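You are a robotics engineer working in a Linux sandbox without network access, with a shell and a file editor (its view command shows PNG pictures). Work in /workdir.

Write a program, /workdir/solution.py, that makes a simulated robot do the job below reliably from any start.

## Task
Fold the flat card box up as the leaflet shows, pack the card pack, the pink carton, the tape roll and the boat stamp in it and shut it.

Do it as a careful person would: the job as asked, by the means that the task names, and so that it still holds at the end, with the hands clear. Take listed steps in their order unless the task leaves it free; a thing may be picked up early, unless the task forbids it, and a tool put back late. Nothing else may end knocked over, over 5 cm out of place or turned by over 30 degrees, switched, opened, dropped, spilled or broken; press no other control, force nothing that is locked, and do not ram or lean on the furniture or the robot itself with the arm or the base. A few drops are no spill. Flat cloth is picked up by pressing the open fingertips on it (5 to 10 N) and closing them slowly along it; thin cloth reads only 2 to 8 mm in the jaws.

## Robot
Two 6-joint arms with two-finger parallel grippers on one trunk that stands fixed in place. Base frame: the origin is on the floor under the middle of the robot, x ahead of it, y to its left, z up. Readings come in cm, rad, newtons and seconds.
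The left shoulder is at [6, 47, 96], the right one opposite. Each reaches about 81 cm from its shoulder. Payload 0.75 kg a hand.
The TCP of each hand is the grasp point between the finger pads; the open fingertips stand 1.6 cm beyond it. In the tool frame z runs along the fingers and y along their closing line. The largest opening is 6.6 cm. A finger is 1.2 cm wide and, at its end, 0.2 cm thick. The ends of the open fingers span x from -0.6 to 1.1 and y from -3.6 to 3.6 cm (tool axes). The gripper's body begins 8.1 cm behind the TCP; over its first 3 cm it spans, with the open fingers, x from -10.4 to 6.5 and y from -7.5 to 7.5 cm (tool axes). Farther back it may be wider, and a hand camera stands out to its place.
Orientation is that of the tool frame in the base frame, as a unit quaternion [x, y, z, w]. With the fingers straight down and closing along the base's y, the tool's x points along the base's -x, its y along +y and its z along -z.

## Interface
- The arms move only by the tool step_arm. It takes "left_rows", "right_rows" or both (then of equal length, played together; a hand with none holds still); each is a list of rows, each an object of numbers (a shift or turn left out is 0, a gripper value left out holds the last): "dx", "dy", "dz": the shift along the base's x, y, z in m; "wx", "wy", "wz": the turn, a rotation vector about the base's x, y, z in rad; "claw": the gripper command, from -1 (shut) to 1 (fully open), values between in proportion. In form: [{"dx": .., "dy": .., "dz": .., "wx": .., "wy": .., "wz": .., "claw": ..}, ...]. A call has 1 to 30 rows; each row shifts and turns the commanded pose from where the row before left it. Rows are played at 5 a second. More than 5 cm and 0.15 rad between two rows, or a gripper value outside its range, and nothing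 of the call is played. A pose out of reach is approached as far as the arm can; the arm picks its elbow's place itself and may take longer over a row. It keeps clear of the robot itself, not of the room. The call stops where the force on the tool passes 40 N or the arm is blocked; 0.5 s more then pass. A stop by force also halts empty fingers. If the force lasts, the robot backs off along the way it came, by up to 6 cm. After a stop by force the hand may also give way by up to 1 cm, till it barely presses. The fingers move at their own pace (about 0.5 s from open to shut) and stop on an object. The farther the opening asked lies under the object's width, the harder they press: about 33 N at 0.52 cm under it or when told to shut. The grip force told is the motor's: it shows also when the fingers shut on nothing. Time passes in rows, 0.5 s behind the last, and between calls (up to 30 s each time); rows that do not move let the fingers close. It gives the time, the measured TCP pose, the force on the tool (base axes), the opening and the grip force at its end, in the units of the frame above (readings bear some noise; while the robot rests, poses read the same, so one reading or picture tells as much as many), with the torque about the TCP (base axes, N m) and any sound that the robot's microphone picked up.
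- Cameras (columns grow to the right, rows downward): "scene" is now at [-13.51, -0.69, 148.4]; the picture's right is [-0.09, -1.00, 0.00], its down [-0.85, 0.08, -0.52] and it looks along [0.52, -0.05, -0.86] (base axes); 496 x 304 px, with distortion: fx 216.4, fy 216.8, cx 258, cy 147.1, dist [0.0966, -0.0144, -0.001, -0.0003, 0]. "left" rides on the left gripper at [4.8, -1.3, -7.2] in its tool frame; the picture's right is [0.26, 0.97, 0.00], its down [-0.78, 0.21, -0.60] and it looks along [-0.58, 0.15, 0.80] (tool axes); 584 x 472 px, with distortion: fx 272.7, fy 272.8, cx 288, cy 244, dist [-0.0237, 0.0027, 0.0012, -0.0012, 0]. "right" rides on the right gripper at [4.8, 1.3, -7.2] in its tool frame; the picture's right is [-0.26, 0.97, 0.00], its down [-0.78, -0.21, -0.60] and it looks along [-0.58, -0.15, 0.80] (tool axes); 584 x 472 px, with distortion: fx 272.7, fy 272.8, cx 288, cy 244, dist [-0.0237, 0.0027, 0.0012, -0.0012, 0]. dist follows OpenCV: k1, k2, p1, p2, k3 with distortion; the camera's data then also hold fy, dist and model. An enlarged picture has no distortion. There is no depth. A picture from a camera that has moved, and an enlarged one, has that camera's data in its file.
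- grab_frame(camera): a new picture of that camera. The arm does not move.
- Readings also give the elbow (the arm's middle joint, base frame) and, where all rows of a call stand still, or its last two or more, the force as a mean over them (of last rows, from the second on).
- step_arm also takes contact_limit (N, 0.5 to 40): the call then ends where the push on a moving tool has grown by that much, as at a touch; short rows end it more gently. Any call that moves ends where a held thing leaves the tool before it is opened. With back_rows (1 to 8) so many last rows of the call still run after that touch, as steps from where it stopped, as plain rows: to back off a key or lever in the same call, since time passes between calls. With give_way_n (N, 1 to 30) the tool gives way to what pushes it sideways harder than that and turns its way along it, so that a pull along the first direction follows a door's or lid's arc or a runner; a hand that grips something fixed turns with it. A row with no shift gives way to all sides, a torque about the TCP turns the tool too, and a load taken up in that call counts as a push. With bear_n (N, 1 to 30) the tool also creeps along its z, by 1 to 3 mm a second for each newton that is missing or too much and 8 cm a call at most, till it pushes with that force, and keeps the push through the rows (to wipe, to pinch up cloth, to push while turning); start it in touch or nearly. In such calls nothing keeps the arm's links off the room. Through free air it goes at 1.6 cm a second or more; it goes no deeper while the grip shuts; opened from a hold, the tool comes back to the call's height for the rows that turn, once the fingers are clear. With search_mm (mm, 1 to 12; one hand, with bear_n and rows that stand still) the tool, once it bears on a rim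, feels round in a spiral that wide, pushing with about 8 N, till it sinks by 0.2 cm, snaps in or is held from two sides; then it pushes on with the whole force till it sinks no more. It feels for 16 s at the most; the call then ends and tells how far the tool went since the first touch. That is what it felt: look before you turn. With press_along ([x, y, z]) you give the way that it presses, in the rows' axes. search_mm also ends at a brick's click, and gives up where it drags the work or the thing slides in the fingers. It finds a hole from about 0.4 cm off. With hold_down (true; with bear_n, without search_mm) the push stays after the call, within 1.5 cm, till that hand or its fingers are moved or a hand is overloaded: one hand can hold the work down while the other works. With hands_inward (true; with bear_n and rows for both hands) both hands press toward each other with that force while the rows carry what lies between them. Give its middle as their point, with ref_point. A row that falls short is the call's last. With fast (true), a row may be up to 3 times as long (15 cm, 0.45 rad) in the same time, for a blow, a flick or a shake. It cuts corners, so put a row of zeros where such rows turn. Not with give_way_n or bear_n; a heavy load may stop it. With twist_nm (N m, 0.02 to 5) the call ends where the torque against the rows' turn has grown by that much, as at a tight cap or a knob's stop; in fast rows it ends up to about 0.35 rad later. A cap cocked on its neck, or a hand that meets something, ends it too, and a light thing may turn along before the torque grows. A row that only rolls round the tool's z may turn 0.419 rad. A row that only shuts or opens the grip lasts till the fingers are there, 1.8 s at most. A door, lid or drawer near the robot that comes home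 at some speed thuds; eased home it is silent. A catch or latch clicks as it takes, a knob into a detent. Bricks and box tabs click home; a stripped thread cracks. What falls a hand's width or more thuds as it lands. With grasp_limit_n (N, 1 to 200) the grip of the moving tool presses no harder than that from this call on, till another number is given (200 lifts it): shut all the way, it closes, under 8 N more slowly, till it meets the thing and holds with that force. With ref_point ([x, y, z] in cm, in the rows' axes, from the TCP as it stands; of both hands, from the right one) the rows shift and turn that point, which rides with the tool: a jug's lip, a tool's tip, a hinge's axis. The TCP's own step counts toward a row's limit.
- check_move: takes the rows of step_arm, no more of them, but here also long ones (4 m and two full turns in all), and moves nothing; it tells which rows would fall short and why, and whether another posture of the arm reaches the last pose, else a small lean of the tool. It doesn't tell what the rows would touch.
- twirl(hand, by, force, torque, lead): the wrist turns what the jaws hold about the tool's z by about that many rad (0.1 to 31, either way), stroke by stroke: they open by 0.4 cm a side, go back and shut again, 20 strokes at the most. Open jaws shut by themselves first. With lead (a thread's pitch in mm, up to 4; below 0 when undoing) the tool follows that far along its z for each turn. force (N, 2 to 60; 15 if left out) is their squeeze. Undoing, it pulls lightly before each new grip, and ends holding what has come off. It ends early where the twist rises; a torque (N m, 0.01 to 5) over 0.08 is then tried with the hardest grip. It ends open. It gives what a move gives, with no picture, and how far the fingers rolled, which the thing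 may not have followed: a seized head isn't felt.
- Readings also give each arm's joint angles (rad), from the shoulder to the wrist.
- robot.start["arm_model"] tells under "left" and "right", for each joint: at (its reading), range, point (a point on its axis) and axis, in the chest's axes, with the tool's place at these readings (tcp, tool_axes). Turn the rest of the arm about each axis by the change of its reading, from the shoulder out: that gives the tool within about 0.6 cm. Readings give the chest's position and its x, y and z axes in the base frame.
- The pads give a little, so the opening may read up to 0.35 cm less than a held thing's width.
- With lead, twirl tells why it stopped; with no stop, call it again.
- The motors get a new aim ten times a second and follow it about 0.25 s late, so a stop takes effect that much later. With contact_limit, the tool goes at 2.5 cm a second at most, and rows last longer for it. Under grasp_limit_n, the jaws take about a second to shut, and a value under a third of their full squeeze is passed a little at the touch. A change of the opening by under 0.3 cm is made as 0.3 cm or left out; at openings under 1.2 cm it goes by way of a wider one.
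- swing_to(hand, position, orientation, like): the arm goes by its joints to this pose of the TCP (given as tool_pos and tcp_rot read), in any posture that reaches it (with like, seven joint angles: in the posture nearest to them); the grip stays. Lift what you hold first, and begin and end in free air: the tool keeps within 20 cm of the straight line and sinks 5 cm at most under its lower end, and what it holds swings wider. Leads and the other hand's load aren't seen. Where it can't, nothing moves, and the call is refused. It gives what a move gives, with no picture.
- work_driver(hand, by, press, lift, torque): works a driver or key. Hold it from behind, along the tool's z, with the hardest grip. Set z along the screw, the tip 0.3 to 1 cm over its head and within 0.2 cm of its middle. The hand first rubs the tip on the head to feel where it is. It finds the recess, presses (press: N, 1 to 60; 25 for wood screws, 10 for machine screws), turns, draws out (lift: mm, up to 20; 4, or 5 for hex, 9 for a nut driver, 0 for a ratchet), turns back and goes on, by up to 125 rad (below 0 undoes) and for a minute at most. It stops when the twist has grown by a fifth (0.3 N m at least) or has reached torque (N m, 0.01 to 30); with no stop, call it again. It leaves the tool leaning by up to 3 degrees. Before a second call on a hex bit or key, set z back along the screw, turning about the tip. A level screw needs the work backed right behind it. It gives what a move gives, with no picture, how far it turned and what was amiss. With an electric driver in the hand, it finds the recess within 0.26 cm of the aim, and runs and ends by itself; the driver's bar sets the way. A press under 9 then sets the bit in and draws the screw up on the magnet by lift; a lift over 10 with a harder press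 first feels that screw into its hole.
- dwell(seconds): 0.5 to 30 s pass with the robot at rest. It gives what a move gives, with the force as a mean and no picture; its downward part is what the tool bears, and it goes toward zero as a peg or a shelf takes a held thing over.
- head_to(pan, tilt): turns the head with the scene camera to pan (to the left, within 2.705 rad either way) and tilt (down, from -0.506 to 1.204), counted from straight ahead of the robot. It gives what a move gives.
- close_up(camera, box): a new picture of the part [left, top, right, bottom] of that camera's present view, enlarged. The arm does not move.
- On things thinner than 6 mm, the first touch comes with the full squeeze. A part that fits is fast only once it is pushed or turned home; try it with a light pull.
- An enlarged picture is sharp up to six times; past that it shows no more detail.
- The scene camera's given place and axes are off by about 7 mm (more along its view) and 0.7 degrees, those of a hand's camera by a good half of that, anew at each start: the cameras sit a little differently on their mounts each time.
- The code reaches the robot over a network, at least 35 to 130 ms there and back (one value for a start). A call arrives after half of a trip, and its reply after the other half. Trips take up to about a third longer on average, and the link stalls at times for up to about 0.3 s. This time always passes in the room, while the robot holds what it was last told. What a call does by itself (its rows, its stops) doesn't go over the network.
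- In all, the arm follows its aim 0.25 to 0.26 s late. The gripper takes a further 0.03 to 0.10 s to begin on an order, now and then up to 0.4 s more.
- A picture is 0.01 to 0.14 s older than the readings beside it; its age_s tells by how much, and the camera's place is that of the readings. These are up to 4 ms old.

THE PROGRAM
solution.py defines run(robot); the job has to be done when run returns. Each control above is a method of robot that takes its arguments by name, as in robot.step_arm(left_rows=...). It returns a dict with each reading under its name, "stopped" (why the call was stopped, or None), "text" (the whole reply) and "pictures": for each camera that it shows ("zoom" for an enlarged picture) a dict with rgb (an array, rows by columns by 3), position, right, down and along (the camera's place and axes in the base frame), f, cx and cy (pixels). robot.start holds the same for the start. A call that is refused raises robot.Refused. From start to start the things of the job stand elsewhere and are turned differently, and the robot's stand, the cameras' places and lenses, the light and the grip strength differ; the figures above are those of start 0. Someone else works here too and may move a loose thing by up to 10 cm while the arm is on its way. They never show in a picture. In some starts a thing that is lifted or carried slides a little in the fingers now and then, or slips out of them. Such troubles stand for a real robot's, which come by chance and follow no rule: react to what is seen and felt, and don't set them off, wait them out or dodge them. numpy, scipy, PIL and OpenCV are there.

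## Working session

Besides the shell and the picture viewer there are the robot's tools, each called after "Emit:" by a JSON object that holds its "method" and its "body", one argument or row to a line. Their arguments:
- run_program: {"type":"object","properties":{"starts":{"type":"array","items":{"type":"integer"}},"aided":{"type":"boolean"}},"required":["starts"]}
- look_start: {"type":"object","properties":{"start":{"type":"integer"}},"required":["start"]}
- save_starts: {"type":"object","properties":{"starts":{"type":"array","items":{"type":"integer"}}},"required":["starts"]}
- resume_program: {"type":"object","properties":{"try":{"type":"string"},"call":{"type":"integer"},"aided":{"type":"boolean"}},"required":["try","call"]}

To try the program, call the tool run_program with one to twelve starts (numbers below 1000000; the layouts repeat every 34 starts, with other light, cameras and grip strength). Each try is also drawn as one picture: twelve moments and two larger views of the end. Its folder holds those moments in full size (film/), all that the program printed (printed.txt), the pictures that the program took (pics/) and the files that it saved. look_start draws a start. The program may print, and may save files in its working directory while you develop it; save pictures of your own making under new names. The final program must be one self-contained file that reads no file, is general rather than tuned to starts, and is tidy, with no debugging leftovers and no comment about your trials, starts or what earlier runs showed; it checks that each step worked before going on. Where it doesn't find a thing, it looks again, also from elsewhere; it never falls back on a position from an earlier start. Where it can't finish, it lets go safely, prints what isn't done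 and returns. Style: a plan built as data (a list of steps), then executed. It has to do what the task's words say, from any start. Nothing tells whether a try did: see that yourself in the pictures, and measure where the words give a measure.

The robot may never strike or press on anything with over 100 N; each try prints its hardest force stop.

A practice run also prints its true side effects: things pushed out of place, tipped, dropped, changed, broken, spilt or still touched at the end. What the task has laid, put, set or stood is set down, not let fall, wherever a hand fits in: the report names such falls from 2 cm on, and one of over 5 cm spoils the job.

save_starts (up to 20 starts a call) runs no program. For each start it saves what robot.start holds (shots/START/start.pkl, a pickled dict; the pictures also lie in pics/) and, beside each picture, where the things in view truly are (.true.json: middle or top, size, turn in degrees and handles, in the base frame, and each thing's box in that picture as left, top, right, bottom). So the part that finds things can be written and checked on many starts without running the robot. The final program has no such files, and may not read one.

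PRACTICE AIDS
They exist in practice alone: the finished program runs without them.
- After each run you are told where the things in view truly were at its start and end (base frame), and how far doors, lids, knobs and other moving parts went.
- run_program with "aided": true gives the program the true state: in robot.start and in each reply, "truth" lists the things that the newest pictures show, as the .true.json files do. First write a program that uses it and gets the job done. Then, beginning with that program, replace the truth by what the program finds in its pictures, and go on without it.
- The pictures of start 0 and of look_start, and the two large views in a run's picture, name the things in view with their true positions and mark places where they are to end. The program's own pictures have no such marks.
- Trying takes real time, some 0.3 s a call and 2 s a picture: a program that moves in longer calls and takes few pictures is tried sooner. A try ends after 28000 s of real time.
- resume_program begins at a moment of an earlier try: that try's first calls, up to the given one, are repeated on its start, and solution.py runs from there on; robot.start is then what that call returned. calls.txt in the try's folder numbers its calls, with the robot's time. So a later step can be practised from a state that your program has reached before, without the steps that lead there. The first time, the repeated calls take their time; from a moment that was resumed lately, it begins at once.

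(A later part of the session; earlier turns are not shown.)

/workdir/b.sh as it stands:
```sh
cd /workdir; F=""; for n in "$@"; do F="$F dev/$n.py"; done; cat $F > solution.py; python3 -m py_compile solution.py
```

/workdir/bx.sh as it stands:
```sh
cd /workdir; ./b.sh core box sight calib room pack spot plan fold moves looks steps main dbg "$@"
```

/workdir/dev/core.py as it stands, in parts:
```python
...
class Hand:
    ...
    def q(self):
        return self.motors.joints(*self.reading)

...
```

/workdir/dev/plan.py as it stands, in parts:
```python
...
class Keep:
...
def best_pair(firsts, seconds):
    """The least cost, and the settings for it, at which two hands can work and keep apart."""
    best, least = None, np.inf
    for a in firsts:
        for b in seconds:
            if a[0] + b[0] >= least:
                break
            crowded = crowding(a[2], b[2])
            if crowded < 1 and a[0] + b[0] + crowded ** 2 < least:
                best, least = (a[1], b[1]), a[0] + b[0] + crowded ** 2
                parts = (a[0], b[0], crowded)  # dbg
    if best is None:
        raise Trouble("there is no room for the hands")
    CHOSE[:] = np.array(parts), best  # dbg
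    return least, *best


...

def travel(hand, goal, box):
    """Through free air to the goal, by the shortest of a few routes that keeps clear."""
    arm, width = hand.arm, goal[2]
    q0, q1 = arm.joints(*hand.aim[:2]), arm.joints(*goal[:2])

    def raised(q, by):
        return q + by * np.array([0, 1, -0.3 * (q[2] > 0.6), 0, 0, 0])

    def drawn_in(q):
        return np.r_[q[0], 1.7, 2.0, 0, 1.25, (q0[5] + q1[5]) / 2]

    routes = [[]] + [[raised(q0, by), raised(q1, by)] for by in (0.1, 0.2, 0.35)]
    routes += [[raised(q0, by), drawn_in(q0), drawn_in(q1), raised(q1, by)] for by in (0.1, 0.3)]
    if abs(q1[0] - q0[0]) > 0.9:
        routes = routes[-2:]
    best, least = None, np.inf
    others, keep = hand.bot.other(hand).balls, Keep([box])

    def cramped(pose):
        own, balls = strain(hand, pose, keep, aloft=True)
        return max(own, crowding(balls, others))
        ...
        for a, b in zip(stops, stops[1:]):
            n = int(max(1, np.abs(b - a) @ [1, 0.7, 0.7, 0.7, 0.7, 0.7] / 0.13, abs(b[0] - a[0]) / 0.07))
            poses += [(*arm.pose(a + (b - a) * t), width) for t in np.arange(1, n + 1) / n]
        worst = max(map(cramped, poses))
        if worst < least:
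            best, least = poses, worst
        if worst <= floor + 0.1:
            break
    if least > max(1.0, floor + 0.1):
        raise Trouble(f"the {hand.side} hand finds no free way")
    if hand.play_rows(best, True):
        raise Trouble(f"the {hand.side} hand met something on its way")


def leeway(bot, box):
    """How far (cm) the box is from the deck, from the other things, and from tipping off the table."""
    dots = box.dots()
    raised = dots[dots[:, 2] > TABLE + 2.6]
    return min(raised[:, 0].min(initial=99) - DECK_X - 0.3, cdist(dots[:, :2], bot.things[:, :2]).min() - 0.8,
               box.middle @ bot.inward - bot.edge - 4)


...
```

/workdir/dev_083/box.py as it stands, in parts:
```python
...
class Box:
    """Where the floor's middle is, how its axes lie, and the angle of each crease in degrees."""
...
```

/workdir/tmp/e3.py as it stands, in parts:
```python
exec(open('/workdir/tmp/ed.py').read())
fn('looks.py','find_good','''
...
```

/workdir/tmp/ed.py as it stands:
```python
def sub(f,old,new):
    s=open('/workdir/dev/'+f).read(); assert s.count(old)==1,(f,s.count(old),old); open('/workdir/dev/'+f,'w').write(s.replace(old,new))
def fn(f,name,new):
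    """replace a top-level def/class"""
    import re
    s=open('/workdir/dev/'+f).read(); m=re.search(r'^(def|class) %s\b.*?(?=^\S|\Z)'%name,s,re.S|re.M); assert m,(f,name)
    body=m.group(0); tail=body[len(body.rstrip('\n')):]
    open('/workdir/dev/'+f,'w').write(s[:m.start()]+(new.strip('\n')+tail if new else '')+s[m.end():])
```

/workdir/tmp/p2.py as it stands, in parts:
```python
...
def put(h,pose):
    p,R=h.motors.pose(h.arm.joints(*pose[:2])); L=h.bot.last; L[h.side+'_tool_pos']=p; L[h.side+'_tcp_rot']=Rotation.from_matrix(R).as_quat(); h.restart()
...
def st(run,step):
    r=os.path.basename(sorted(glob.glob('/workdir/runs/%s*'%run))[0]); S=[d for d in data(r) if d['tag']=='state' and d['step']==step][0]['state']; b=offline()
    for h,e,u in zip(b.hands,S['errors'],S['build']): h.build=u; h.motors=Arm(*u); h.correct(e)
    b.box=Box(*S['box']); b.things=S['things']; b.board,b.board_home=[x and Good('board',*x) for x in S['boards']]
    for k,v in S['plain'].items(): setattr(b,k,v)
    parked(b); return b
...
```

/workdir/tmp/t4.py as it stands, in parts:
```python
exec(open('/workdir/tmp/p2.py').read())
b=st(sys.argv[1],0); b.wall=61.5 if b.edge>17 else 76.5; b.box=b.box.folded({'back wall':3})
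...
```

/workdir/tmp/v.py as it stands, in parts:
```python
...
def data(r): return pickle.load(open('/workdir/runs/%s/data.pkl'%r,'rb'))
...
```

```bash
cd /workdir; cat > tmp/w7.py <<'E'
exec(open('/workdir/tmp/p2.py').read())
src=open('/workdir/dev/plan.py').read(); a=src.index('def travel'); z=src.index('def leeway')
exec(src[a:z].replace("    if least > max(1.0","    return least,floor,routes.index(route)\n    if least > max(1.0"))
for run in sys.argv[1:]:
    b=st(run,1); b.wall=61.5 if b.edge>17 else 76.5; h=b.right; last=None; step=None
    for d in data(run):
        if d['tag']=='state': step=d['step']; b.things=d['state']['things']
        if d['tag']=='move' and 'right' in d['hands'] and step is not None:
            H=d['hands']['right']
            if last is not None and not d['stop'] and np.linalg.norm(H['aim'][0]-last[0])>12 :
                put(h,last); r=travel(h,H['aim'],Box(*d['box']))
                if r[0]>0.55: print(run,step,d['n'],np.round(last[0]),np.round(H['aim'][0]),'%.2f %.2f %d'%r)
            last=H['aim']
E
python3 tmp/w7.py 083_start10 083_start30
```

```text
083_start10 0 72 [48.  1. 77.] [56. -9. 77.] 0.82 0.81 0Traceback (most recent call last):
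  File "/workdir/tmp/w7.py", line 11, in <module>
    put(h,last); r=travel(h,H['aim'],Box(*d['box']))
                   ~~~~~~^^^^^^^^^^^^^^^^^^^^^^^^^^^
  File "<string>", line 34, in travel
ValueError: The truth value of an array with more than one element is ambiguous. Use a.any() or a.all()
```

```bash
cd /workdir; sed -i 's/routes.index(route)/[x is route for x in routes].index(True)/' tmp/w7.py; python3 tmp/w7.py 083_start10 083_start30
```

```text
083_start10 0 72 [48.  1. 77.] [56. -9. 77.] 0.82 0.81 0
083_start10 1 99 [ 28. -33.  96.] [34.  5. 82.] 0.55 0.30 1
083_start10 1 114 [34.  2. 83.] [ 28. -33.  96.] 0.56 0.30 1
083_start10 4 227 [ 28. -33.  96.] [37.  5. 82.] 1.07 0.30 1
083_start10 4 253 [36.  4. 83.] [ 28. -33.  96.] 1.11 0.30 1
083_start10 6 293 [ 28. -33.  96.] [30. -2. 82.] 1.93 0.30 1
083_start10 6 348 [30. -2. 83.] [ 28. -33.  96.] 1.92 0.30 1
083_start10 7 370 [ 28. -33.  96.] [35.  0. 83.] 1.80 0.30 1
083_start10 7 392 [33. -0. 87.] [ 28. -33.  96.] 1.83 0.30 1
083_start10 7 413 [ 28. -33.  96.] [34.  0. 83.] 1.81 0.30 1
083_start10 7 455 [34.  5. 85.] [ 28. -33.  96.] 1.21 0.30 1
083_start10 14 820 [36.  5. 82.] [ 28. -33.  96.] 1.94 0.30 1
083_start10 14 826 [ 28. -33.  96.] [36.  5. 82.] 1.94 0.30 1
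083_start10 14 853 [36.  4. 83.] [ 28. -33.  96.] 1.96 0.30 1
083_start10 15 876 [ 28. -33.  96.] [35.  4. 82.] 1.95 0.30 1
083_start10 15 907 [34.  3. 83.] [ 28. -33.  96.] 1.96 0.30 1
083_start10 16 931 [ 28. -33.  96.] [35.  4. 82.] 1.96 0.30 1
083_start10 16 967 [34.  3. 83.] [ 28. -33.  96.] 1.98 0.30 1
083_start10 17 974 [ 28. -33.  96.] [35.  5. 82.] 1.96 0.30 1
083_start10 17 1011 [35.  5. 83.] [ 28. -33.  96.] 1.98 0.30 1
083_start10 18 1018 [ 28. -33.  96.] [35.  6. 82.] 1.96 0.30 1
083_start10 18 1046 [34.  4. 83.] [ 28. -33.  96.] 1.99 0.30 1
083_start10 21 1128 [ 56. -18.  82.] [ 28. -33.  96.] 4.23 3.98 5
083_start10 21 1135 [ 56. -18.  82.] [ 28. -33.  96.] 4.23 3.98 5
083_start10 21 1142 [ 56. -18.  82.] [ 28. -33.  96.] 4.23 3.98 5
083_start10 21 1149 [ 56. -18.  82.] [ 28. -33.  96.] 4.23 3.98 5
083_start10 21 1156 [ 56. -18.  82.] [ 28. -33.  96.] 4.23 3.98 5
083_start10 21 1163 [ 56. -18.  82.] [ 28. -33.  96.] 4.23 3.98 5
083_start30 0 69 [49. -2. 77.] [ 58. -14.  77.] 0.72 0.71 0
083_start30 1 152 [ 28. -33.  96.] [35.  7. 82.] 0.73 0.30 1
083_start30 1 170 [34.  3. 83.] [ 28. -33.  96.] 0.74 0.30 1
083_start30 6 426 [ 28. -33.  96.] [29. -1. 82.] 2.10 0.30 1
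083_start30 6 477 [29. -1. 83.] [ 28. -33.  96.] 2.11 0.30 1
083_start30 7 498 [ 28. -33.  96.] [34.  1. 83.] 1.93 0.30 1
083_start30 7 528 [35.  7. 85.] [ 28. -33.  96.] 1.34 0.30 1
083_start30 14 1164 [ 28. -33.  96.] [35.  5. 82.] 2.11 0.30 1
083_start30 14 1193 [34.  4. 83.] [ 28. -33.  96.] 2.14 0.30 1
083_start30 15 1219 [ 28. -33.  96.] [35.  6. 82.] 2.12 0.30 1
083_start30 15 1248 [34.  4. 83.] [ 28. -33.  96.] 2.14 0.30 1
083_start30 16 1255 [ 28. -33.  96.] [35.  5. 82.] 2.12 0.30 1
083_start30 16 1294 [34.  4. 83.] [ 28. -33.  96.] 2.14 0.30 1
083_start30 17 1301 [ 28. -33.  96.] [35.  5. 82.] 1.26 0.30 1
083_start30 17 1337 [33.  3. 83.] [ 28. -33.  96.] 1.29 0.30 1
083_start30 18 1343 [ 28. -33.  96.] [34.  5. 82.] 0.68 0.30 1
083_start30 18 1370 [33.  3. 83.] [ 28. -33.  96.] 0.66 0.30 1
083_start30 21 1444 [ 54. -20.  82.] [ 46. -21.  93.] 3.41 3.44 0
083_start30 21 1449 [ 46. -24. 100.] [ 28. -33.  96.] 1.90 2.07 0
083_start30 21 1456 [ 54. -20.  82.] [ 45. -22.  93.] 3.45 3.44 0
083_start30 21 1461 [ 45. -25. 101.] [ 28. -33.  96.] 1.66 1.88 0
083_start30 21 1468 [ 54. -20.  82.] [ 44. -23.  93.] 3.50 3.44 0
083_start30 21 1473 [ 44. -26. 101.] [ 28. -33.  96.] 1.62 1.88 0
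083_start30 21 1480 [ 54. -20.  82.] [ 45. -23.  93.] 3.47 3.44 0
083_start30 21 1485 [ 45. -25. 100.] [ 28. -33.  96.] 1.67 1.92 0
083_start30 21 1492 [ 54. -20.  82.] [ 45. -23.  93.] 3.46 3.44 0
083_start30 21 1497 [ 45. -25. 100.] [ 28. -33.  96.] 1.69 1.91 0
083_start30 21 1504 [ 54. -20.  82.] [ 44. -24.  94.] 3.54 3.44 0
083_start30 21 1509 [ 44. -27. 101.] [ 28. -33.  96.] 1.59 1.89 0
```

```bash
cd /workdir; cat > tmp/e4.py <<'E'
exec(open('/workdir/tmp/ed.py').read())
sub('plan.py','''    routes += [[raised(q0, by), drawn_in(q0)''','''    routes += [[raised(q0, by), np.r_[raised((q0 + q1) / 2, by)[:5], q[5]], raised(q1, by)] for by in (0.1, 0.25) for q in (q0, q1)]
    routes += [[raised(q0, by), drawn_in(q0)''')
E
python3 tmp/e4.py; python3 tmp/w7.py 083_start10 083_start30 | grep -v " 21 1"
```

```text
083_start10 0 72 [48.  1. 77.] [56. -9. 77.] 0.82 0.81 0
083_start10 1 99 [ 28. -33.  96.] [34.  5. 82.] 0.55 0.30 1
083_start10 1 114 [34.  2. 83.] [ 28. -33.  96.] 0.56 0.30 1
083_start10 4 227 [ 28. -33.  96.] [37.  5. 82.] 1.07 0.30 1
083_start10 4 253 [36.  4. 83.] [ 28. -33.  96.] 1.11 0.30 1
083_start10 6 293 [ 28. -33.  96.] [30. -2. 82.] 1.93 0.30 1
083_start10 6 348 [30. -2. 83.] [ 28. -33.  96.] 1.92 0.30 1
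083_start10 7 370 [ 28. -33.  96.] [35.  0. 83.] 1.80 0.30 1
083_start10 7 392 [33. -0. 87.] [ 28. -33.  96.] 1.83 0.30 1
083_start10 7 413 [ 28. -33.  96.] [34.  0. 83.] 1.81 0.30 1
083_start10 7 455 [34.  5. 85.] [ 28. -33.  96.] 1.21 0.30 1
083_start10 14 820 [36.  5. 82.] [ 28. -33.  96.] 1.94 0.30 1
083_start10 14 826 [ 28. -33.  96.] [36.  5. 82.] 1.94 0.30 1
083_start10 14 853 [36.  4. 83.] [ 28. -33.  96.] 1.96 0.30 1
083_start10 15 876 [ 28. -33.  96.] [35.  4. 82.] 1.95 0.30 1
083_start10 15 907 [34.  3. 83.] [ 28. -33.  96.] 1.96 0.30 1
083_start10 16 931 [ 28. -33.  96.] [35.  4. 82.] 1.96 0.30 1
083_start10 16 967 [34.  3. 83.] [ 28. -33.  96.] 1.98 0.30 1
083_start10 17 974 [ 28. -33.  96.] [35.  5. 82.] 1.96 0.30 1
083_start10 17 1011 [35.  5. 83.] [ 28. -33.  96.] 1.98 0.30 1
083_start10 18 1018 [ 28. -33.  96.] [35.  6. 82.] 1.96 0.30 1
083_start10 18 1046 [34.  4. 83.] [ 28. -33.  96.] 1.99 0.30 1
083_start30 0 69 [49. -2. 77.] [ 58. -14.  77.] 0.72 0.71 0
083_start30 1 152 [ 28. -33.  96.] [35.  7. 82.] 0.73 0.30 1
083_start30 1 170 [34.  3. 83.] [ 28. -33.  96.] 0.74 0.30 1
083_start30 6 426 [ 28. -33.  96.] [29. -1. 82.] 2.10 0.30 1
083_start30 6 477 [29. -1. 83.] [ 28. -33.  96.] 2.11 0.30 1
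083_start30 7 498 [ 28. -33.  96.] [34.  1. 83.] 1.93 0.30 1
083_start30 7 528 [35.  7. 85.] [ 28. -33.  96.] 1.34 0.30 1
083_start30 14 1164 [ 28. -33.  96.] [35.  5. 82.] 2.11 0.30 1
083_start30 14 1193 [34.  4. 83.] [ 28. -33.  96.] 2.14 0.30 1
083_start30 15 1219 [ 28. -33.  96.] [35.  6. 82.] 2.12 0.30 1
083_start30 15 1248 [34.  4. 83.] [ 28. -33.  96.] 2.14 0.30 1
083_start30 16 1255 [ 28. -33.  96.] [35.  5. 82.] 2.12 0.30 1
083_start30 16 1294 [34.  4. 83.] [ 28. -33.  96.] 2.14 0.30 1
083_start30 17 1301 [ 28. -33.  96.] [35.  5. 82.] 1.26 0.30 1
083_start30 17 1337 [33.  3. 83.] [ 28. -33.  96.] 1.29 0.30 1
083_start30 18 1343 [ 28. -33.  96.] [34.  5. 82.] 0.68 0.30 1
083_start30 18 1370 [33.  3. 83.] [ 28. -33.  96.] 0.66 0.30 1
```

```bash
cd /workdir; cat > tmp/e4.py <<'E'
exec(open('/workdir/tmp/ed.py').read())
s=open('/workdir/dev/plan.py').read()
a=s.index('    def drawn_in(q):'); b=s.index('    best, least = None, np.inf\n    others, keep')
s=s[:a]+'''    def drawn_in(share):
        return np.r_[q0[0] + (q1[0] - q0[0]) * share, 1.7, 2.0, 0, 1.25, (q0[5] + q1[5]) / 2]

    routes = [[]] + [[raised(q0, by), raised(q1, by)] for by in (0.1, 0.2, 0.35)]
    routes += [[raised(q0, by), np.r_[raised((q0 + q1) / 2, by)[:5], q[5]], raised(q1, by)] for by in (0.1, 0.25) for q in (q0, q1)]
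    narrow = [[raised(q0, by), drawn_in(share), drawn_in(1 - share), raised(q1, by)] for share in (0, 0.45) for by in (0.1, 0.3)]
    routes = narrow + routes[1:] if abs(q1[0] - q0[0]) > 0.9 else routes + narrow
'''+s[b:]
open('/workdir/dev/plan.py','w').write(s)
E
python3 tmp/e4.py; python3 tmp/w7.py 083_start10 083_start30 083_start20| grep -v " 21 1"
```

```text
083_start10 0 72 [48.  1. 77.] [56. -9. 77.] 0.82 0.81 0
083_start30 0 69 [49. -2. 77.] [ 58. -14.  77.] 0.72 0.71 0
083_start20 20 973 [ 50. -11.  77.] [31.  1. 82.] 0.62 0.61 0
```

```bash
cd /workdir; ./bx.sh; python3 -m pyflakes solution.py 2>/dev/null | head; python3 tmp/t4.py 083_start20 | tail -8 | cut -c1-150
```

```text
draw the board with the goods nearer   0.0s [34.93  1.98] -17 (nominal) 2.9 0.00 [0.24 0.21 0.1 ] ((3, 0, -1, -20), (-3, -2, 15, 225, 0))
pack the card pack                     0.0s [34.93  1.98] -17 (nominal) 2.9 0.00 [0.24 0.21 0.1 ] ((3, 0, -1, -20), (-3, -2, 15, 225, 0))
pack the pink carton                   0.0s [34.93  1.98] -17 (nominal) 2.9 0.00 [0.24 0.21 0.1 ] ((3, 0, -1, -20), (-3, -2, 15, 225, 0))
pack the tape roll                     0.0s [34.93  1.98] -17 (nominal) 2.9 0.00 [0.24 0.21 0.1 ] ((3, 0, -1, -20), (-3, -2, 15, 225, 0))
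pack the boat stamp                    0.0s [34.93  1.98] -17 (nominal) 2.9 0.00 [0.24 0.21 0.1 ] ((3, 0, -1, -20), (-3, -2, 15, 225, 0))
set the goods clear of the lid         0.0s [34.93  1.98] -17 (nominal) 2.9 0.00 [0.24 0.21 0.1 ] ((3, 0, -1, -20), (-3, -2, 15, 225, 0))
shut the lid                           0.4s [34.93  1.98] -17 (nominal) 2.9 0.31 [0.   0.22 0.3 ] ((), (0, 26, 15, 1))
back (0, 0, 6, 3, 0) [0.03 0.   0.  ]
```

Emit:
{"method": "run_program", "body": {
  "starts": [10,30,29,31,32,33,53,57,44,35,38,41],
  "aided": true
}}

```text
start 10: the program ran to its end; ended at 1392 s after 744 calls; force stops 2, the hardest at 40 N; side effects: order board was pushed out of place; picture: runs/084_start10/film.png
truly, at the start (base frame, cm): flat card box middle [29.2, 25.7, 74.1], turned -50.0 degrees; card pack middle [51.8, 7.4, 75.7], turned -57.0 degrees; flat card box inside top [29.3, 25.8, 74.3], turned -50.0 degrees; pink carton middle [56.2, -0.4, 75.7], turned -68.0 degrees; tape roll middle [43.2, 3.2, 75.7], turned 119.0 degrees; boat stamp middle [47.4, -4.2, 75.7], turned -51.0 degrees; goods board middle [49.1, 1.9, 74.4], turned -61.0 degrees; flat card box back wall middle [35.9, 31.3, 74.1], turned to -0.0 degrees (shut 90.0, open 0.0); flat card box right front ear middle [29.2, 11.6, 74.1], turned to -0.0 degrees (shut 90.0, open 0.0); flat card box lid middle [42.3, 36.7, 74.1], turned to -0.0 degrees (shut 90.0, open 0.0); flat card box right back ear middle [42.8, 23.1, 74.1], turned to 0.0 degrees (shut 90.0, open 0.0); flat card box left back ear middle [28.9, 39.5, 74.1], turned to 0.0 degrees (shut 90.0, open 0.0); flat card box right lid wing middle [48.8, 29.4, 74.1], turned to 0.0 degrees (shut 90.0, open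 0.0); flat card box right side middle [36.2, 17.4, 74.1], turned to 0.0 degrees (shut 90.0, open 0.0); flat card box left lid wing middle [36.2, 44.4, 74.1], turned to 0.0 degrees (shut 90.0, open 0.0); flat card box left side middle [22.2, 33.9, 74.1], turned to 0.0 degrees (shut 90.0, open 0.0)
truly, at the end (base frame, cm): flat card box middle [37.0, 11.3, 74.2], turned 56.0 degrees; card pack middle [59.3, -4.0, 75.7], turned -55.0 degrees; flat card box inside top [36.9, 11.4, 74.3], turned 56.0 degrees; pink carton middle [64.0, -11.7, 75.7], turned -66.0 degrees; tape roll middle [51.3, -8.5, 75.7], turned 121.0 degrees; boat stamp middle [55.4, -15.8, 75.7], turned -49.0 degrees; flat card box right lid wing middle [28.1, 29.2, 74.6], turned to 0.2 degrees (shut 90.0, open 0.0); flat card box right back ear middle [35.0, 23.9, 76.3], turned to -14.4 degrees (shut 90.0, open 0.0); flat card box lid flap middle [16.3, 25.3, 74.9], turned to 0.0 degrees (shut 90.0, open 0.0); flat card box lid middle [22.8, 20.9, 74.6], turned to -1.2 degrees (shut 90.0, open 0.0); flat card box right side middle [41.9, 18.6, 76.3], turned to 87.8 degrees (shut 90.0, open 0.0); flat card box back wall middle [29.7, 16.3, 74.3], turned to 3.2 degrees (shut 90.0, open 0.0); flat card box left back ear middle [28.1, 9.2, 76.8], turned to 92.1 degrees (shut 90.0, open 0.0); flat card box left lid wing middle [17.1, 12.9, 74.6], turned to 1.1 degrees (shut 90.0, open 0.0); flat card box right front ear middle [45.6, 12.8, 76.4], turned to 90.6 degrees (shut 90.0, open 0.0); card box leaflet middle [56.0, 57.0, 87.3], turned -56.0 degrees
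truly, parts that move: flat card box back wall turns from 90 (shut) to 0 (open) degrees: -0 at the start, -0 to 10 on the way, 3.2 at the end; flat card box right front ear turns from 90 (shut) to 0 (open) degrees: -0 at the start, -71.9 to 172 on the way, 90.6 at the end; flat card box lid turns from 90 (shut) to 0 (open) degrees: -0 at the start, -1.6 to 3 on the way, -1.2 at the end; flat card box right back ear turns from 90 (shut) to 0 (open) degrees: 0 at the start, -78.6 to 0.3 on the way, -14.4 at the end; flat card box left back ear turns from 90 (shut) to 0 (open) degrees: 0 at the start, -76.6 to 172 on the way, 92.1 at the end; flat card box right lid wing turns from 90 (shut) to 0 (open) degrees: 0 at the start, 0 to 0.2 on the way, 0.2 at the end; flat card box right side turns from 90 (shut) to 0 (open) degrees: 0 at the start, 0 to 160.9 on the way, 87.8 at the end; flat card box left lid wing turns from 90 (shut) to 0 (open) degrees: 0 at the start, 0 to 3.4 on the way, 1.1 at the end
Letting go: the hands were stopped.
Letting go: every try to fold in the right back ear has failed.
Letting go: the box isn't shut.
Letting go: the box isn't shut.
Letting go: the box isn't shut.
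Letting go: the box isn't shut.
Letting go: the box isn't shut.
Letting go: the box isn't shut.
Letting go: every try to push the box off the board's place has failed.
Not done: fold in the right back ear; crease the front wall's top; lift the front wall; stand up the front wall; roll the front wall and lock its tabs; raise the back wall; bend the left lid wing; bend the right lid wing; crease the left lid wing; crease the right lid wing; bend the lid flap; draw the board with the goods nearer; pack the card pack; pack the pink carton; pack the tape roll; pack the boat stamp; set the goods clear of the lid; shut the lid; press the lid home; push the box off the board's place; put the board back

start 30: the program ran to its end; ended at 2678 s after 1406 calls; force stops 3, the hardest at 40 N; side effects: none; picture: runs/084_start30/film.png
truly, at the start (base frame, cm): flat card box middle [27.9, 27.4, 74.1], turned -41.0 degrees; card pack middle [52.9, 6.5, 75.7], turned -70.0 degrees; flat card box inside top [28.0, 27.6, 74.3], turned -41.0 degrees; pink carton middle [55.3, -2.2, 75.7], turned -81.0 degrees; tape roll middle [43.6, 4.4, 75.7], turned 106.0 degrees; boat stamp middle [45.9, -3.8, 75.7], turned -64.0 degrees; flat card box right back ear middle [41.7, 26.9, 74.1], turned to 0.0 degrees (shut 90.0, open 0.0); flat card box back wall middle [33.7, 34.1, 74.1], turned to -0.0 degrees (shut 90.0, open 0.0); flat card box right lid wing middle [46.7, 34.1, 74.1], turned to 0.0 degrees (shut 90.0, open 0.0); flat card box right side middle [36.0, 20.3, 74.1], turned to 0.0 degrees (shut 90.0, open 0.0); flat card box lid middle [39.1, 40.3, 74.1], turned to -0.0 degrees (shut 90.0, open 0.0); flat card box left back ear middle [25.5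, 41.1, 74.1], turned to 0.0 degrees (shut 90.0, open 0.0); flat card box lid flap middle [44.3, 46.2, 74.1], turned to 0.0 degrees (shut 90.0, open 0.0); goods board middle [49.0, 1.7, 74.4], turned -74.0 degrees; flat card box left lid wing middle [31.9, 47.0, 74.1], turned to 0.0 degrees (shut 90.0, open 0.0); flat card box right front ear middle [30.0, 13.5, 74.1], turned to -0.0 degrees (shut 90.0, open 0.0)
truly, at the end (base frame, cm): flat card box middle [40.7, 21.0, 74.1], turned -8.0 degrees; flat card box inside top [40.7, 21.1, 74.3], turned -8.0 degrees; flat card box left back ear middle [35.4, 28.1, 76.3], turned to 89.3 degrees (shut 90.0, open 0.0); flat card box left lid wing middle [32.8, 22.6, 76.6], turned to 97.3 degrees (shut 90.0, open 0.0); flat card box left side middle [32.1, 22.2, 76.3], turned to 89.7 degrees (shut 90.0, open 0.0); flat card box back wall middle [41.6, 27.7, 76.3], turned to 87.3 degrees (shut 90.0, open 0.0); flat card box lid middle [40.8, 21.7, 78.2], turned to 95.4 degrees (shut 90.0, open 0.0); flat card box left front ear middle [33.9, 15.5, 76.3], turned to 89.5 degrees (shut 90.0, open 0.0); flat card box wall top middle [39.8, 14.7, 78.5], turned to 84.5 degrees (shut 90.0, open 0.0); flat card box lid flap middle [39.9, 15.5, 76.2], turned to 83.0 degrees (shut 90.0, open 0.0); flat card box inner wall middle [39.8, 15.0, 76.4], turned to 95.5 degrees (shut 90.0, open 0.0); flat card box front wall middle [39.8, 14.3, 76.3], turned to 89.4 degrees (shut 90.0, open 0.0); flat card box right lid wing middle [48.6, 20.4, 76.6], turned to 98.4 degrees (shut 90.0, open 0.0); flat card box right side middle [49.3, 19.8, 76.3], turned to 89.7 degrees (shut 90.0, open 0.0); card box leaflet middle [58.3, 58.3, 87.3],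 turned -40.0 degrees
truly, parts that move: flat card box right back ear turns from 90 (shut) to 0 (open) degrees: 0 at the start, -78.8 to 172 on the way, 89.3 at the end; flat card box back wall turns from 90 (shut) to 0 (open) degrees: -0 at the start, -1.4 to 90.7 on the way, 87.3 at the end; flat card box right lid wing turns from 90 (shut) to 0 (open) degrees: 0 at the start, 0 to 172 on the way, 98.4 at the end; flat card box right side turns from 90 (shut) to 0 (open) degrees: 0 at the start, 0 to 161.2 on the way, 89.7 at the end; flat card box lid turns from 90 (shut) to 0 (open) degrees: -0 at the start, -4 to 95.4 on the way, 95.4 at the end; flat card box left back ear turns from 90 (shut) to 0 (open) degrees: 0 at the start, -78.9 to 172 on the way, 89.3 at the end; flat card box lid flap turns from 90 (shut) to 0 (open) degrees: 0 at the start, -13.2 to 119.5 on the way, 83 at the end; flat card box left lid wing turns from 90 (shut) to 0 (open) degrees: 0 at the start, 0 to 172 on the way, 97.3 at the end
Letting go: the hands were stopped.
Letting go: the left hand was stopped.
Letting go: the right hand was stopped.
The box is folded, packed and shut.

start 29: the program ran to its end; ended at 2131 s after 1045 calls; force stops 0; side effects: none; picture: runs/084_start29/film.png
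truly, at the start (base frame, cm): flat card box middle [37.4, 10.3, 74.1], turned -44.0 degrees; card pack middle [59.7, -3.5, 75.7], turned -53.0 degrees; flat card box inside top [37.5, 10.4, 74.3], turned -44.0 degrees; pink carton middle [64.6, -11.1, 75.7], turned -64.0 degrees; tape roll middle [51.5, -8.2, 75.7], turned 123.0 degrees; boat stamp middle [56.1, -15.4, 75.7], turned -47.0 degrees; flat card box left side middle [29.6, 17.7, 74.1], turned to 0.0 degrees (shut 90.0, open 0.0); flat card box front wall middle [31.3, 3.9, 74.1], turned to -0.0 degrees (shut 90.0, open 0.0); flat card box left front ear middle [23.4, 11.2, 74.1], turned to -0.0 degrees (shut 90.0, open 0.0); flat card box back wall middle [43.5, 16.6, 74.1], turned to -0.0 degrees (shut 90.0, open 0.0); flat card box wall top middle [29.6, 2.1, 74.1], turned to -0.0 degrees (shut 90.0, open 0.0); flat card box left back ear middle [35.7, 24.0, 74.1], turned to 0.0 degrees (shut 90.0, open 0.0); goods board middle [57.4, -9.1, 74.4], turned -57.0 degrees; flat card box inner wall middle [27.9, 0.3, 74.1], turned to 0.0 degrees (shut 90.0, open 0.0); flat card box right front ear middle [38.9, -3.7, 74.1], turned to -0.0 degrees (shut 90.0, open 0.0); flat card box right side middle [45.2, 2.8, 74.1], turned to 0.0 degrees (shut 90.0, open 0.0)
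truly, at the end (base frame, cm): flat card box middle [34.6, 0.6, 74.1], turned -14.0 degrees; flat card box inside top [34.6, 0.7, 74.3], turned -14.0 degrees; flat card box wall top middle [33.1, -5.6, 78.5], turned to 86.6 degrees (shut 90.0, open 0.0); flat card box front wall middle [33.0, -5.9, 76.3], turned to 89.4 degrees (shut 90.0, open 0.0); flat card box inner wall middle [33.2, -5.3, 76.4], turned to 93.9 degrees (shut 90.0, open 0.0); flat card box lid flap middle [33.3, -4.8, 76.1], turned to 82.0 degrees (shut 90.0, open 0.0); flat card box left front ear middle [27.3, -4.2, 76.3], turned to 89.6 degrees (shut 90.0, open 0.0); striped hand towel middle [29.0, 66.1, 75.7], its own corners [[32.5, 55.5, 74.3], [21.1, 64.1, 74.1], [29.4, 71.5, 79.1], [36.8, 68.2, 74.1]], 36% lying open; flat card box back wall middle [36.2, 7.1, 76.3], turned to 87.3 degrees (shut 90.0, open 0.0); flat card box lid middle [34.8, 1.3, 78.1], turned to 95.7 degrees (shut 90.0, open 0.0); flat card box left lid wing middle [26.9, 3.0, 76.5], turned to 95.1 degrees (shut 90.0, open 0.0); card box leaflet middle [66.1, 43.9, 87.3], turned -44.0 degrees; flat card box left side middle [26.2, 2.6, 76.3], turned to 90.2 degrees (shut 90.0, open 0.0); flat card box right side middle [43.0, -1.5, 76.3], turned to 89.7 degrees (shut 90.0, open 0.0); flat card box right lid wing middle [42.6, -0.9, 76.5], turned to 94.5 degrees (shut 90.0, open 0.0); goods board middle [56.5, -9.6, 74.4], turned -61.0 degrees
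truly, parts that move: flat card box left side turns from 90 (shut) to 0 (open) degrees: 0 at the start, -0.1 to 161.6 on the way, 90.2 at the end; flat card box front wall turns from 90 (shut) to 0 (open) degrees: -0 at the start, -0.8 to 90.8 on the way, 89.4 at the end; flat card box left front ear turns from 90 (shut) to 0 (open) degrees: -0 at the start, -78.9 to 172.1 on the way, 89.6 at the end; flat card box back wall turns from 90 (shut) to 0 (open) degrees: -0 at the start, -0 to 90.7 on the way, 87.3 at the end; flat card box wall top turns from 90 (shut) to 0 (open) degrees: -0 at the start, -1.2 to 98.7 on the way, 86.6 at the end; flat card box left back ear turns from 90 (shut) to 0 (open) degrees: 0 at the start, -78.9 to 172 on the way, 89.4 at the end; flat card box inner wall turns from 90 (shut) to 0 (open) degrees: 0 at the start, -1.4 to 109.4 on the way, 93.9 at the end; flat card box right front ear turns from 90 (shut) to 0 (open) degrees: -0 at the start, -78.9 to 172 on the way, 89.5 at the end
The box is folded, packed and shut.

start 31: the program ran to its end; ended at 2141 s after 1124 calls; force stops 1, the hardest at 40 N; side effects: none; picture: runs/084_start31/film.png
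truly, at the start (base frame, cm): flat card box middle [36.8, 10.1, 74.1], turned -29.0 degrees; card pack middle [57.0, -4.0, 75.7], turned -42.0 degrees; flat card box inside top [36.8, 10.3, 74.3], turned -29.0 degrees; pink carton middle [63.2, -10.5, 75.7], turned -53.0 degrees; tape roll middle [49.8, -10.2, 75.7], turned 134.0 degrees; boat stamp middle [55.7, -16.4, 75.7], turned -36.0 degrees; flat card box left side middle [27.3, 15.4, 74.1], turned to 0.0 degrees (shut 90.0, open 0.0); flat card box back wall middle [41.1, 17.8, 74.1], turned to -0.0 degrees (shut 90.0, open 0.0); flat card box left back ear middle [31.7, 23.1, 74.1], turned to 0.0 degrees (shut 90.0, open 0.0); flat card box front wall middle [32.4, 2.4, 74.1], turned to -0.0 degrees (shut 90.0, open 0.0); flat card box left front ear middle [22.9, 7.6, 74.1], turned to -0.0 degrees (shut 90.0, open 0.0); flat card box wall top middle [31.2, 0.3, 74.1], turned to -0.0 degrees (shut 90.0, open 0.0); flat card box right side middle [46.2, 4.8, 74.1], turned to 0.0 degrees (shut 90.0, open 0.0); flat card box inner wall middle [30.0, -1.9, 74.1], turned to 0.0 degrees (shut 90.0, open 0.0); flat card box lid middle [45.2, 25.1, 74.1], turned to -0.0 degrees (shut 90.0, open 0.0); flat card box right back ear middle [50.5, 12.5, 74.1], turned to 0.0 degrees (shut 90.0, open 0.0)
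truly, at the end (base frame, cm): flat card box inside top [35.6, 1.0, 74.3], turned -18.0 degrees; flat card box wall top middle [33.6, -5.2, 78.5], turned to 85.7 degrees (shut 90.0, open 0.0); flat card box front wall middle [33.5, -5.5, 76.3], turned to 89.3 degrees (shut 90.0, open 0.0); striped hand towel middle [29.0, 66.1, 75.7], its own corners [[32.5, 55.5, 74.3], [21.1, 64.1, 74.1], [29.4, 71.5, 79.1], [36.8, 68.2, 74.1]], 36% lying open; flat card box inner wall middle [33.7, -4.8, 76.4], turned to 93.3 degrees (shut 90.0, open 0.0); flat card box lid flap middle [33.9, -4.4, 76.1], turned to 83.8 degrees (shut 90.0, open 0.0); flat card box left front ear middle [28.0, -3.3, 76.3], turned to 89.5 degrees (shut 90.0, open 0.0); flat card box back wall middle [37.6, 7.3, 76.3], turned to 87.3 degrees (shut 90.0, open 0.0); card box leaflet middle [65.7, 39.9, 87.3], turned -48.0 degrees; flat card box left lid wing middle [28.0, 3.9, 76.5], turned to 94.4 degrees (shut 90.0, open 0.0); flat card box left side middle [27.3, 3.6, 76.3], turned to 90.1 degrees (shut 90.0, open 0.0); flat card box lid middle [35.8, 1.6, 78.1], turned to 95.7 degrees (shut 90.0, open 0.0); flat card box right side middle [43.8, -1.8, 76.3], turned to 89.9 degrees (shut 90.0, open 0.0); flat card box right lid wing middle [43.4, -1.1, 76.5], turned to 94.0 degrees (shut 90.0, open 0.0); goods board middle [55.9, -9.5, 74.4], turned -45.0 degrees
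truly, parts that move: flat card box left side turns from 90 (shut) to 0 (open) degrees: 0 at the start, -0.1 to 160 on the way, 90.1 at the end; flat card box back wall turns from 90 (shut) to 0 (open) degrees: -0 at the start, -0.2 to 90.6 on the way, 87.3 at the end; flat card box left back ear turns from 90 (shut) to 0 (open) degrees: 0 at the start, -77.7 to 172 on the way, 89.4 at the end; flat card box front wall turns from 90 (shut) to 0 (open) degrees: -0 at the start, -1.8 to 90.8 on the way, 89.3 at the end; flat card box left front ear turns from 90 (shut) to 0 (open) degrees: -0 at the start, -77.8 to 172 on the way, 89.5 at the end; flat card box wall top turns from 90 (shut) to 0 (open) degrees: -0 at the start, -1.4 to 98.5 on the way, 85.7 at the end; flat card box right side turns from 90 (shut) to 0 (open) degrees: 0 at the start, 0 to 161.7 on the way, 89.9 at the end; flat card box inner wall turns from 90 (shut) to 0 (open) degrees: 0 at the start, -1.5 to 109.5 on the way, 93.3 at the end
The box is folded, packed and shut.

start 32: the program ran to its end; ended at 2002 s after 1062 calls; force stops 0; side effects: none; picture: runs/084_start32/film.png
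truly, at the start (base frame, cm): flat card box middle [34.3, 14.6, 74.1], turned -32.0 degrees; card pack middle [56.9, -3.7, 75.7], turned -35.0 degrees; flat card box inside top [34.4, 14.8, 74.3], turned -32.0 degrees; pink carton middle [63.9, -9.3, 75.7], turned -46.0 degrees; tape roll middle [50.5, -10.8, 75.7], turned 141.0 degrees; boat stamp middle [57.2, -16.1, 75.7], turned -29.0 degrees; flat card box left side middle [25.1, 20.3, 74.1], turned to 0.0 degrees (shut 90.0, open 0.0); flat card box back wall middle [39.0, 22.1, 74.1], turned to -0.0 degrees (shut 90.0, open 0.0); flat card box front wall middle [29.7, 7.1, 74.1], turned to -0.0 degrees (shut 90.0, open 0.0); flat card box left back ear middle [29.7, 27.7, 74.1], turned to 0.0 degrees (shut 90.0, open 0.0); flat card box left front ear middle [20.4, 12.6, 74.1], turned to -0.0 degrees (shut 90.0, open 0.0); flat card box wall top middle [28.4, 5.0, 74.1], turned to -0.0 degrees (shut 90.0, open 0.0); flat card box right side middle [43.6, 9.0, 74.1], turned to 0.0 degrees (shut 90.0, open 0.0); flat card box inner wall middle [27.1, 2.9, 74.1], turned to 0.0 degrees (shut 90.0, open 0.0); flat card box right back ear middle [48.1, 16.4, 74.1], turned to 0.0 degrees (shut 90.0, open 0.0); flat card box lid middle [43.3, 29.2, 74.1], turned to -0.0 degrees (shut 90.0, open 0.0)
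truly, at the end (base frame, cm): flat card box middle [35.0, 2.7, 74.1], turned -7.0 degrees; flat card box inside top [35.0, 2.9, 74.3], turned -7.0 degrees; flat card box back wall middle [35.8, 9.4, 76.3], turned to 87.4 degrees (shut 90.0, open 0.0); flat card box wall top middle [34.2, -3.6, 78.5], turned to 83.0 degrees (shut 90.0, open 0.0); striped hand towel middle [29.0, 66.1, 75.7], its own corners [[32.5, 55.5, 74.3], [21.1, 64.1, 74.1], [29.4, 71.5, 79.1], [36.8, 68.2, 74.1]], 36% lying open; flat card box front wall middle [34.2, -4.0, 76.3], turned to 89.4 degrees (shut 90.0, open 0.0); flat card box left front ear middle [28.3, -2.9, 76.3], turned to 89.5 degrees (shut 90.0, open 0.0); flat card box inner wall middle [34.3, -3.2, 76.4], turned to 95.9 degrees (shut 90.0, open 0.0); card box leaflet middle [63.3, 42.0, 87.3], turned -49.0 degrees; flat card box lid flap middle [34.3, -2.8, 76.1], turned to 83.9 degrees (shut 90.0, open 0.0); flat card box left lid wing middle [27.1, 4.1, 76.5], turned to 96.1 degrees (shut 90.0, open 0.0); flat card box lid middle [35.1, 3.4, 78.1], turned to 95.7 degrees (shut 90.0, open 0.0); flat card box left side middle [26.4, 3.7, 76.3], turned to 89.7 degrees (shut 90.0, open 0.0); flat card box right lid wing middle [43.1, 2.2, 76.5], turned to 94.2 degrees (shut 90.0, open 0.0); flat card box right side middle [43.6, 1.7, 76.3], turned to 89.7 degrees (shut 90.0, open 0.0); goods board middle [56.3, -9.8, 74.4], turned -37.0 degrees
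truly, parts that move: flat card box left side turns from 90 (shut) to 0 (open) degrees: 0 at the start, -0.1 to 161.8 on the way, 89.7 at the end; flat card box back wall turns from 90 (shut) to 0 (open) degrees: -0 at the start, -0.1 to 90.6 on the way, 87.4 at the end; flat card box front wall turns from 90 (shut) to 0 (open) degrees: -0 at the start, -3.8 to 90.8 on the way, 89.4 at the end; flat card box left back ear turns from 90 (shut) to 0 (open) degrees: 0 at the start, -78.9 to 172 on the way, 89.3 at the end; flat card box left front ear turns from 90 (shut) to 0 (open) degrees: -0 at the start, -78.9 to 172 on the way, 89.5 at the end; flat card box wall top turns from 90 (shut) to 0 (open) degrees: -0 at the start, -1.5 to 98.4 on the way, 83 at the end; flat card box right side turns from 90 (shut) to 0 (open) degrees: 0 at the start, 0 to 161.9 on the way, 89.7 at the end; flat card box inner wall turns from 90 (shut) to 0 (open) degrees: 0 at the start, -1.5 to 109.6 on the way, 95.9 at the end
The box is folded, packed and shut.

start 33: the program ran to its end; ended at 2142 s after 1103 calls; force stops 1, the hardest at 40 N; side effects: none; picture: runs/084_start33/film.png
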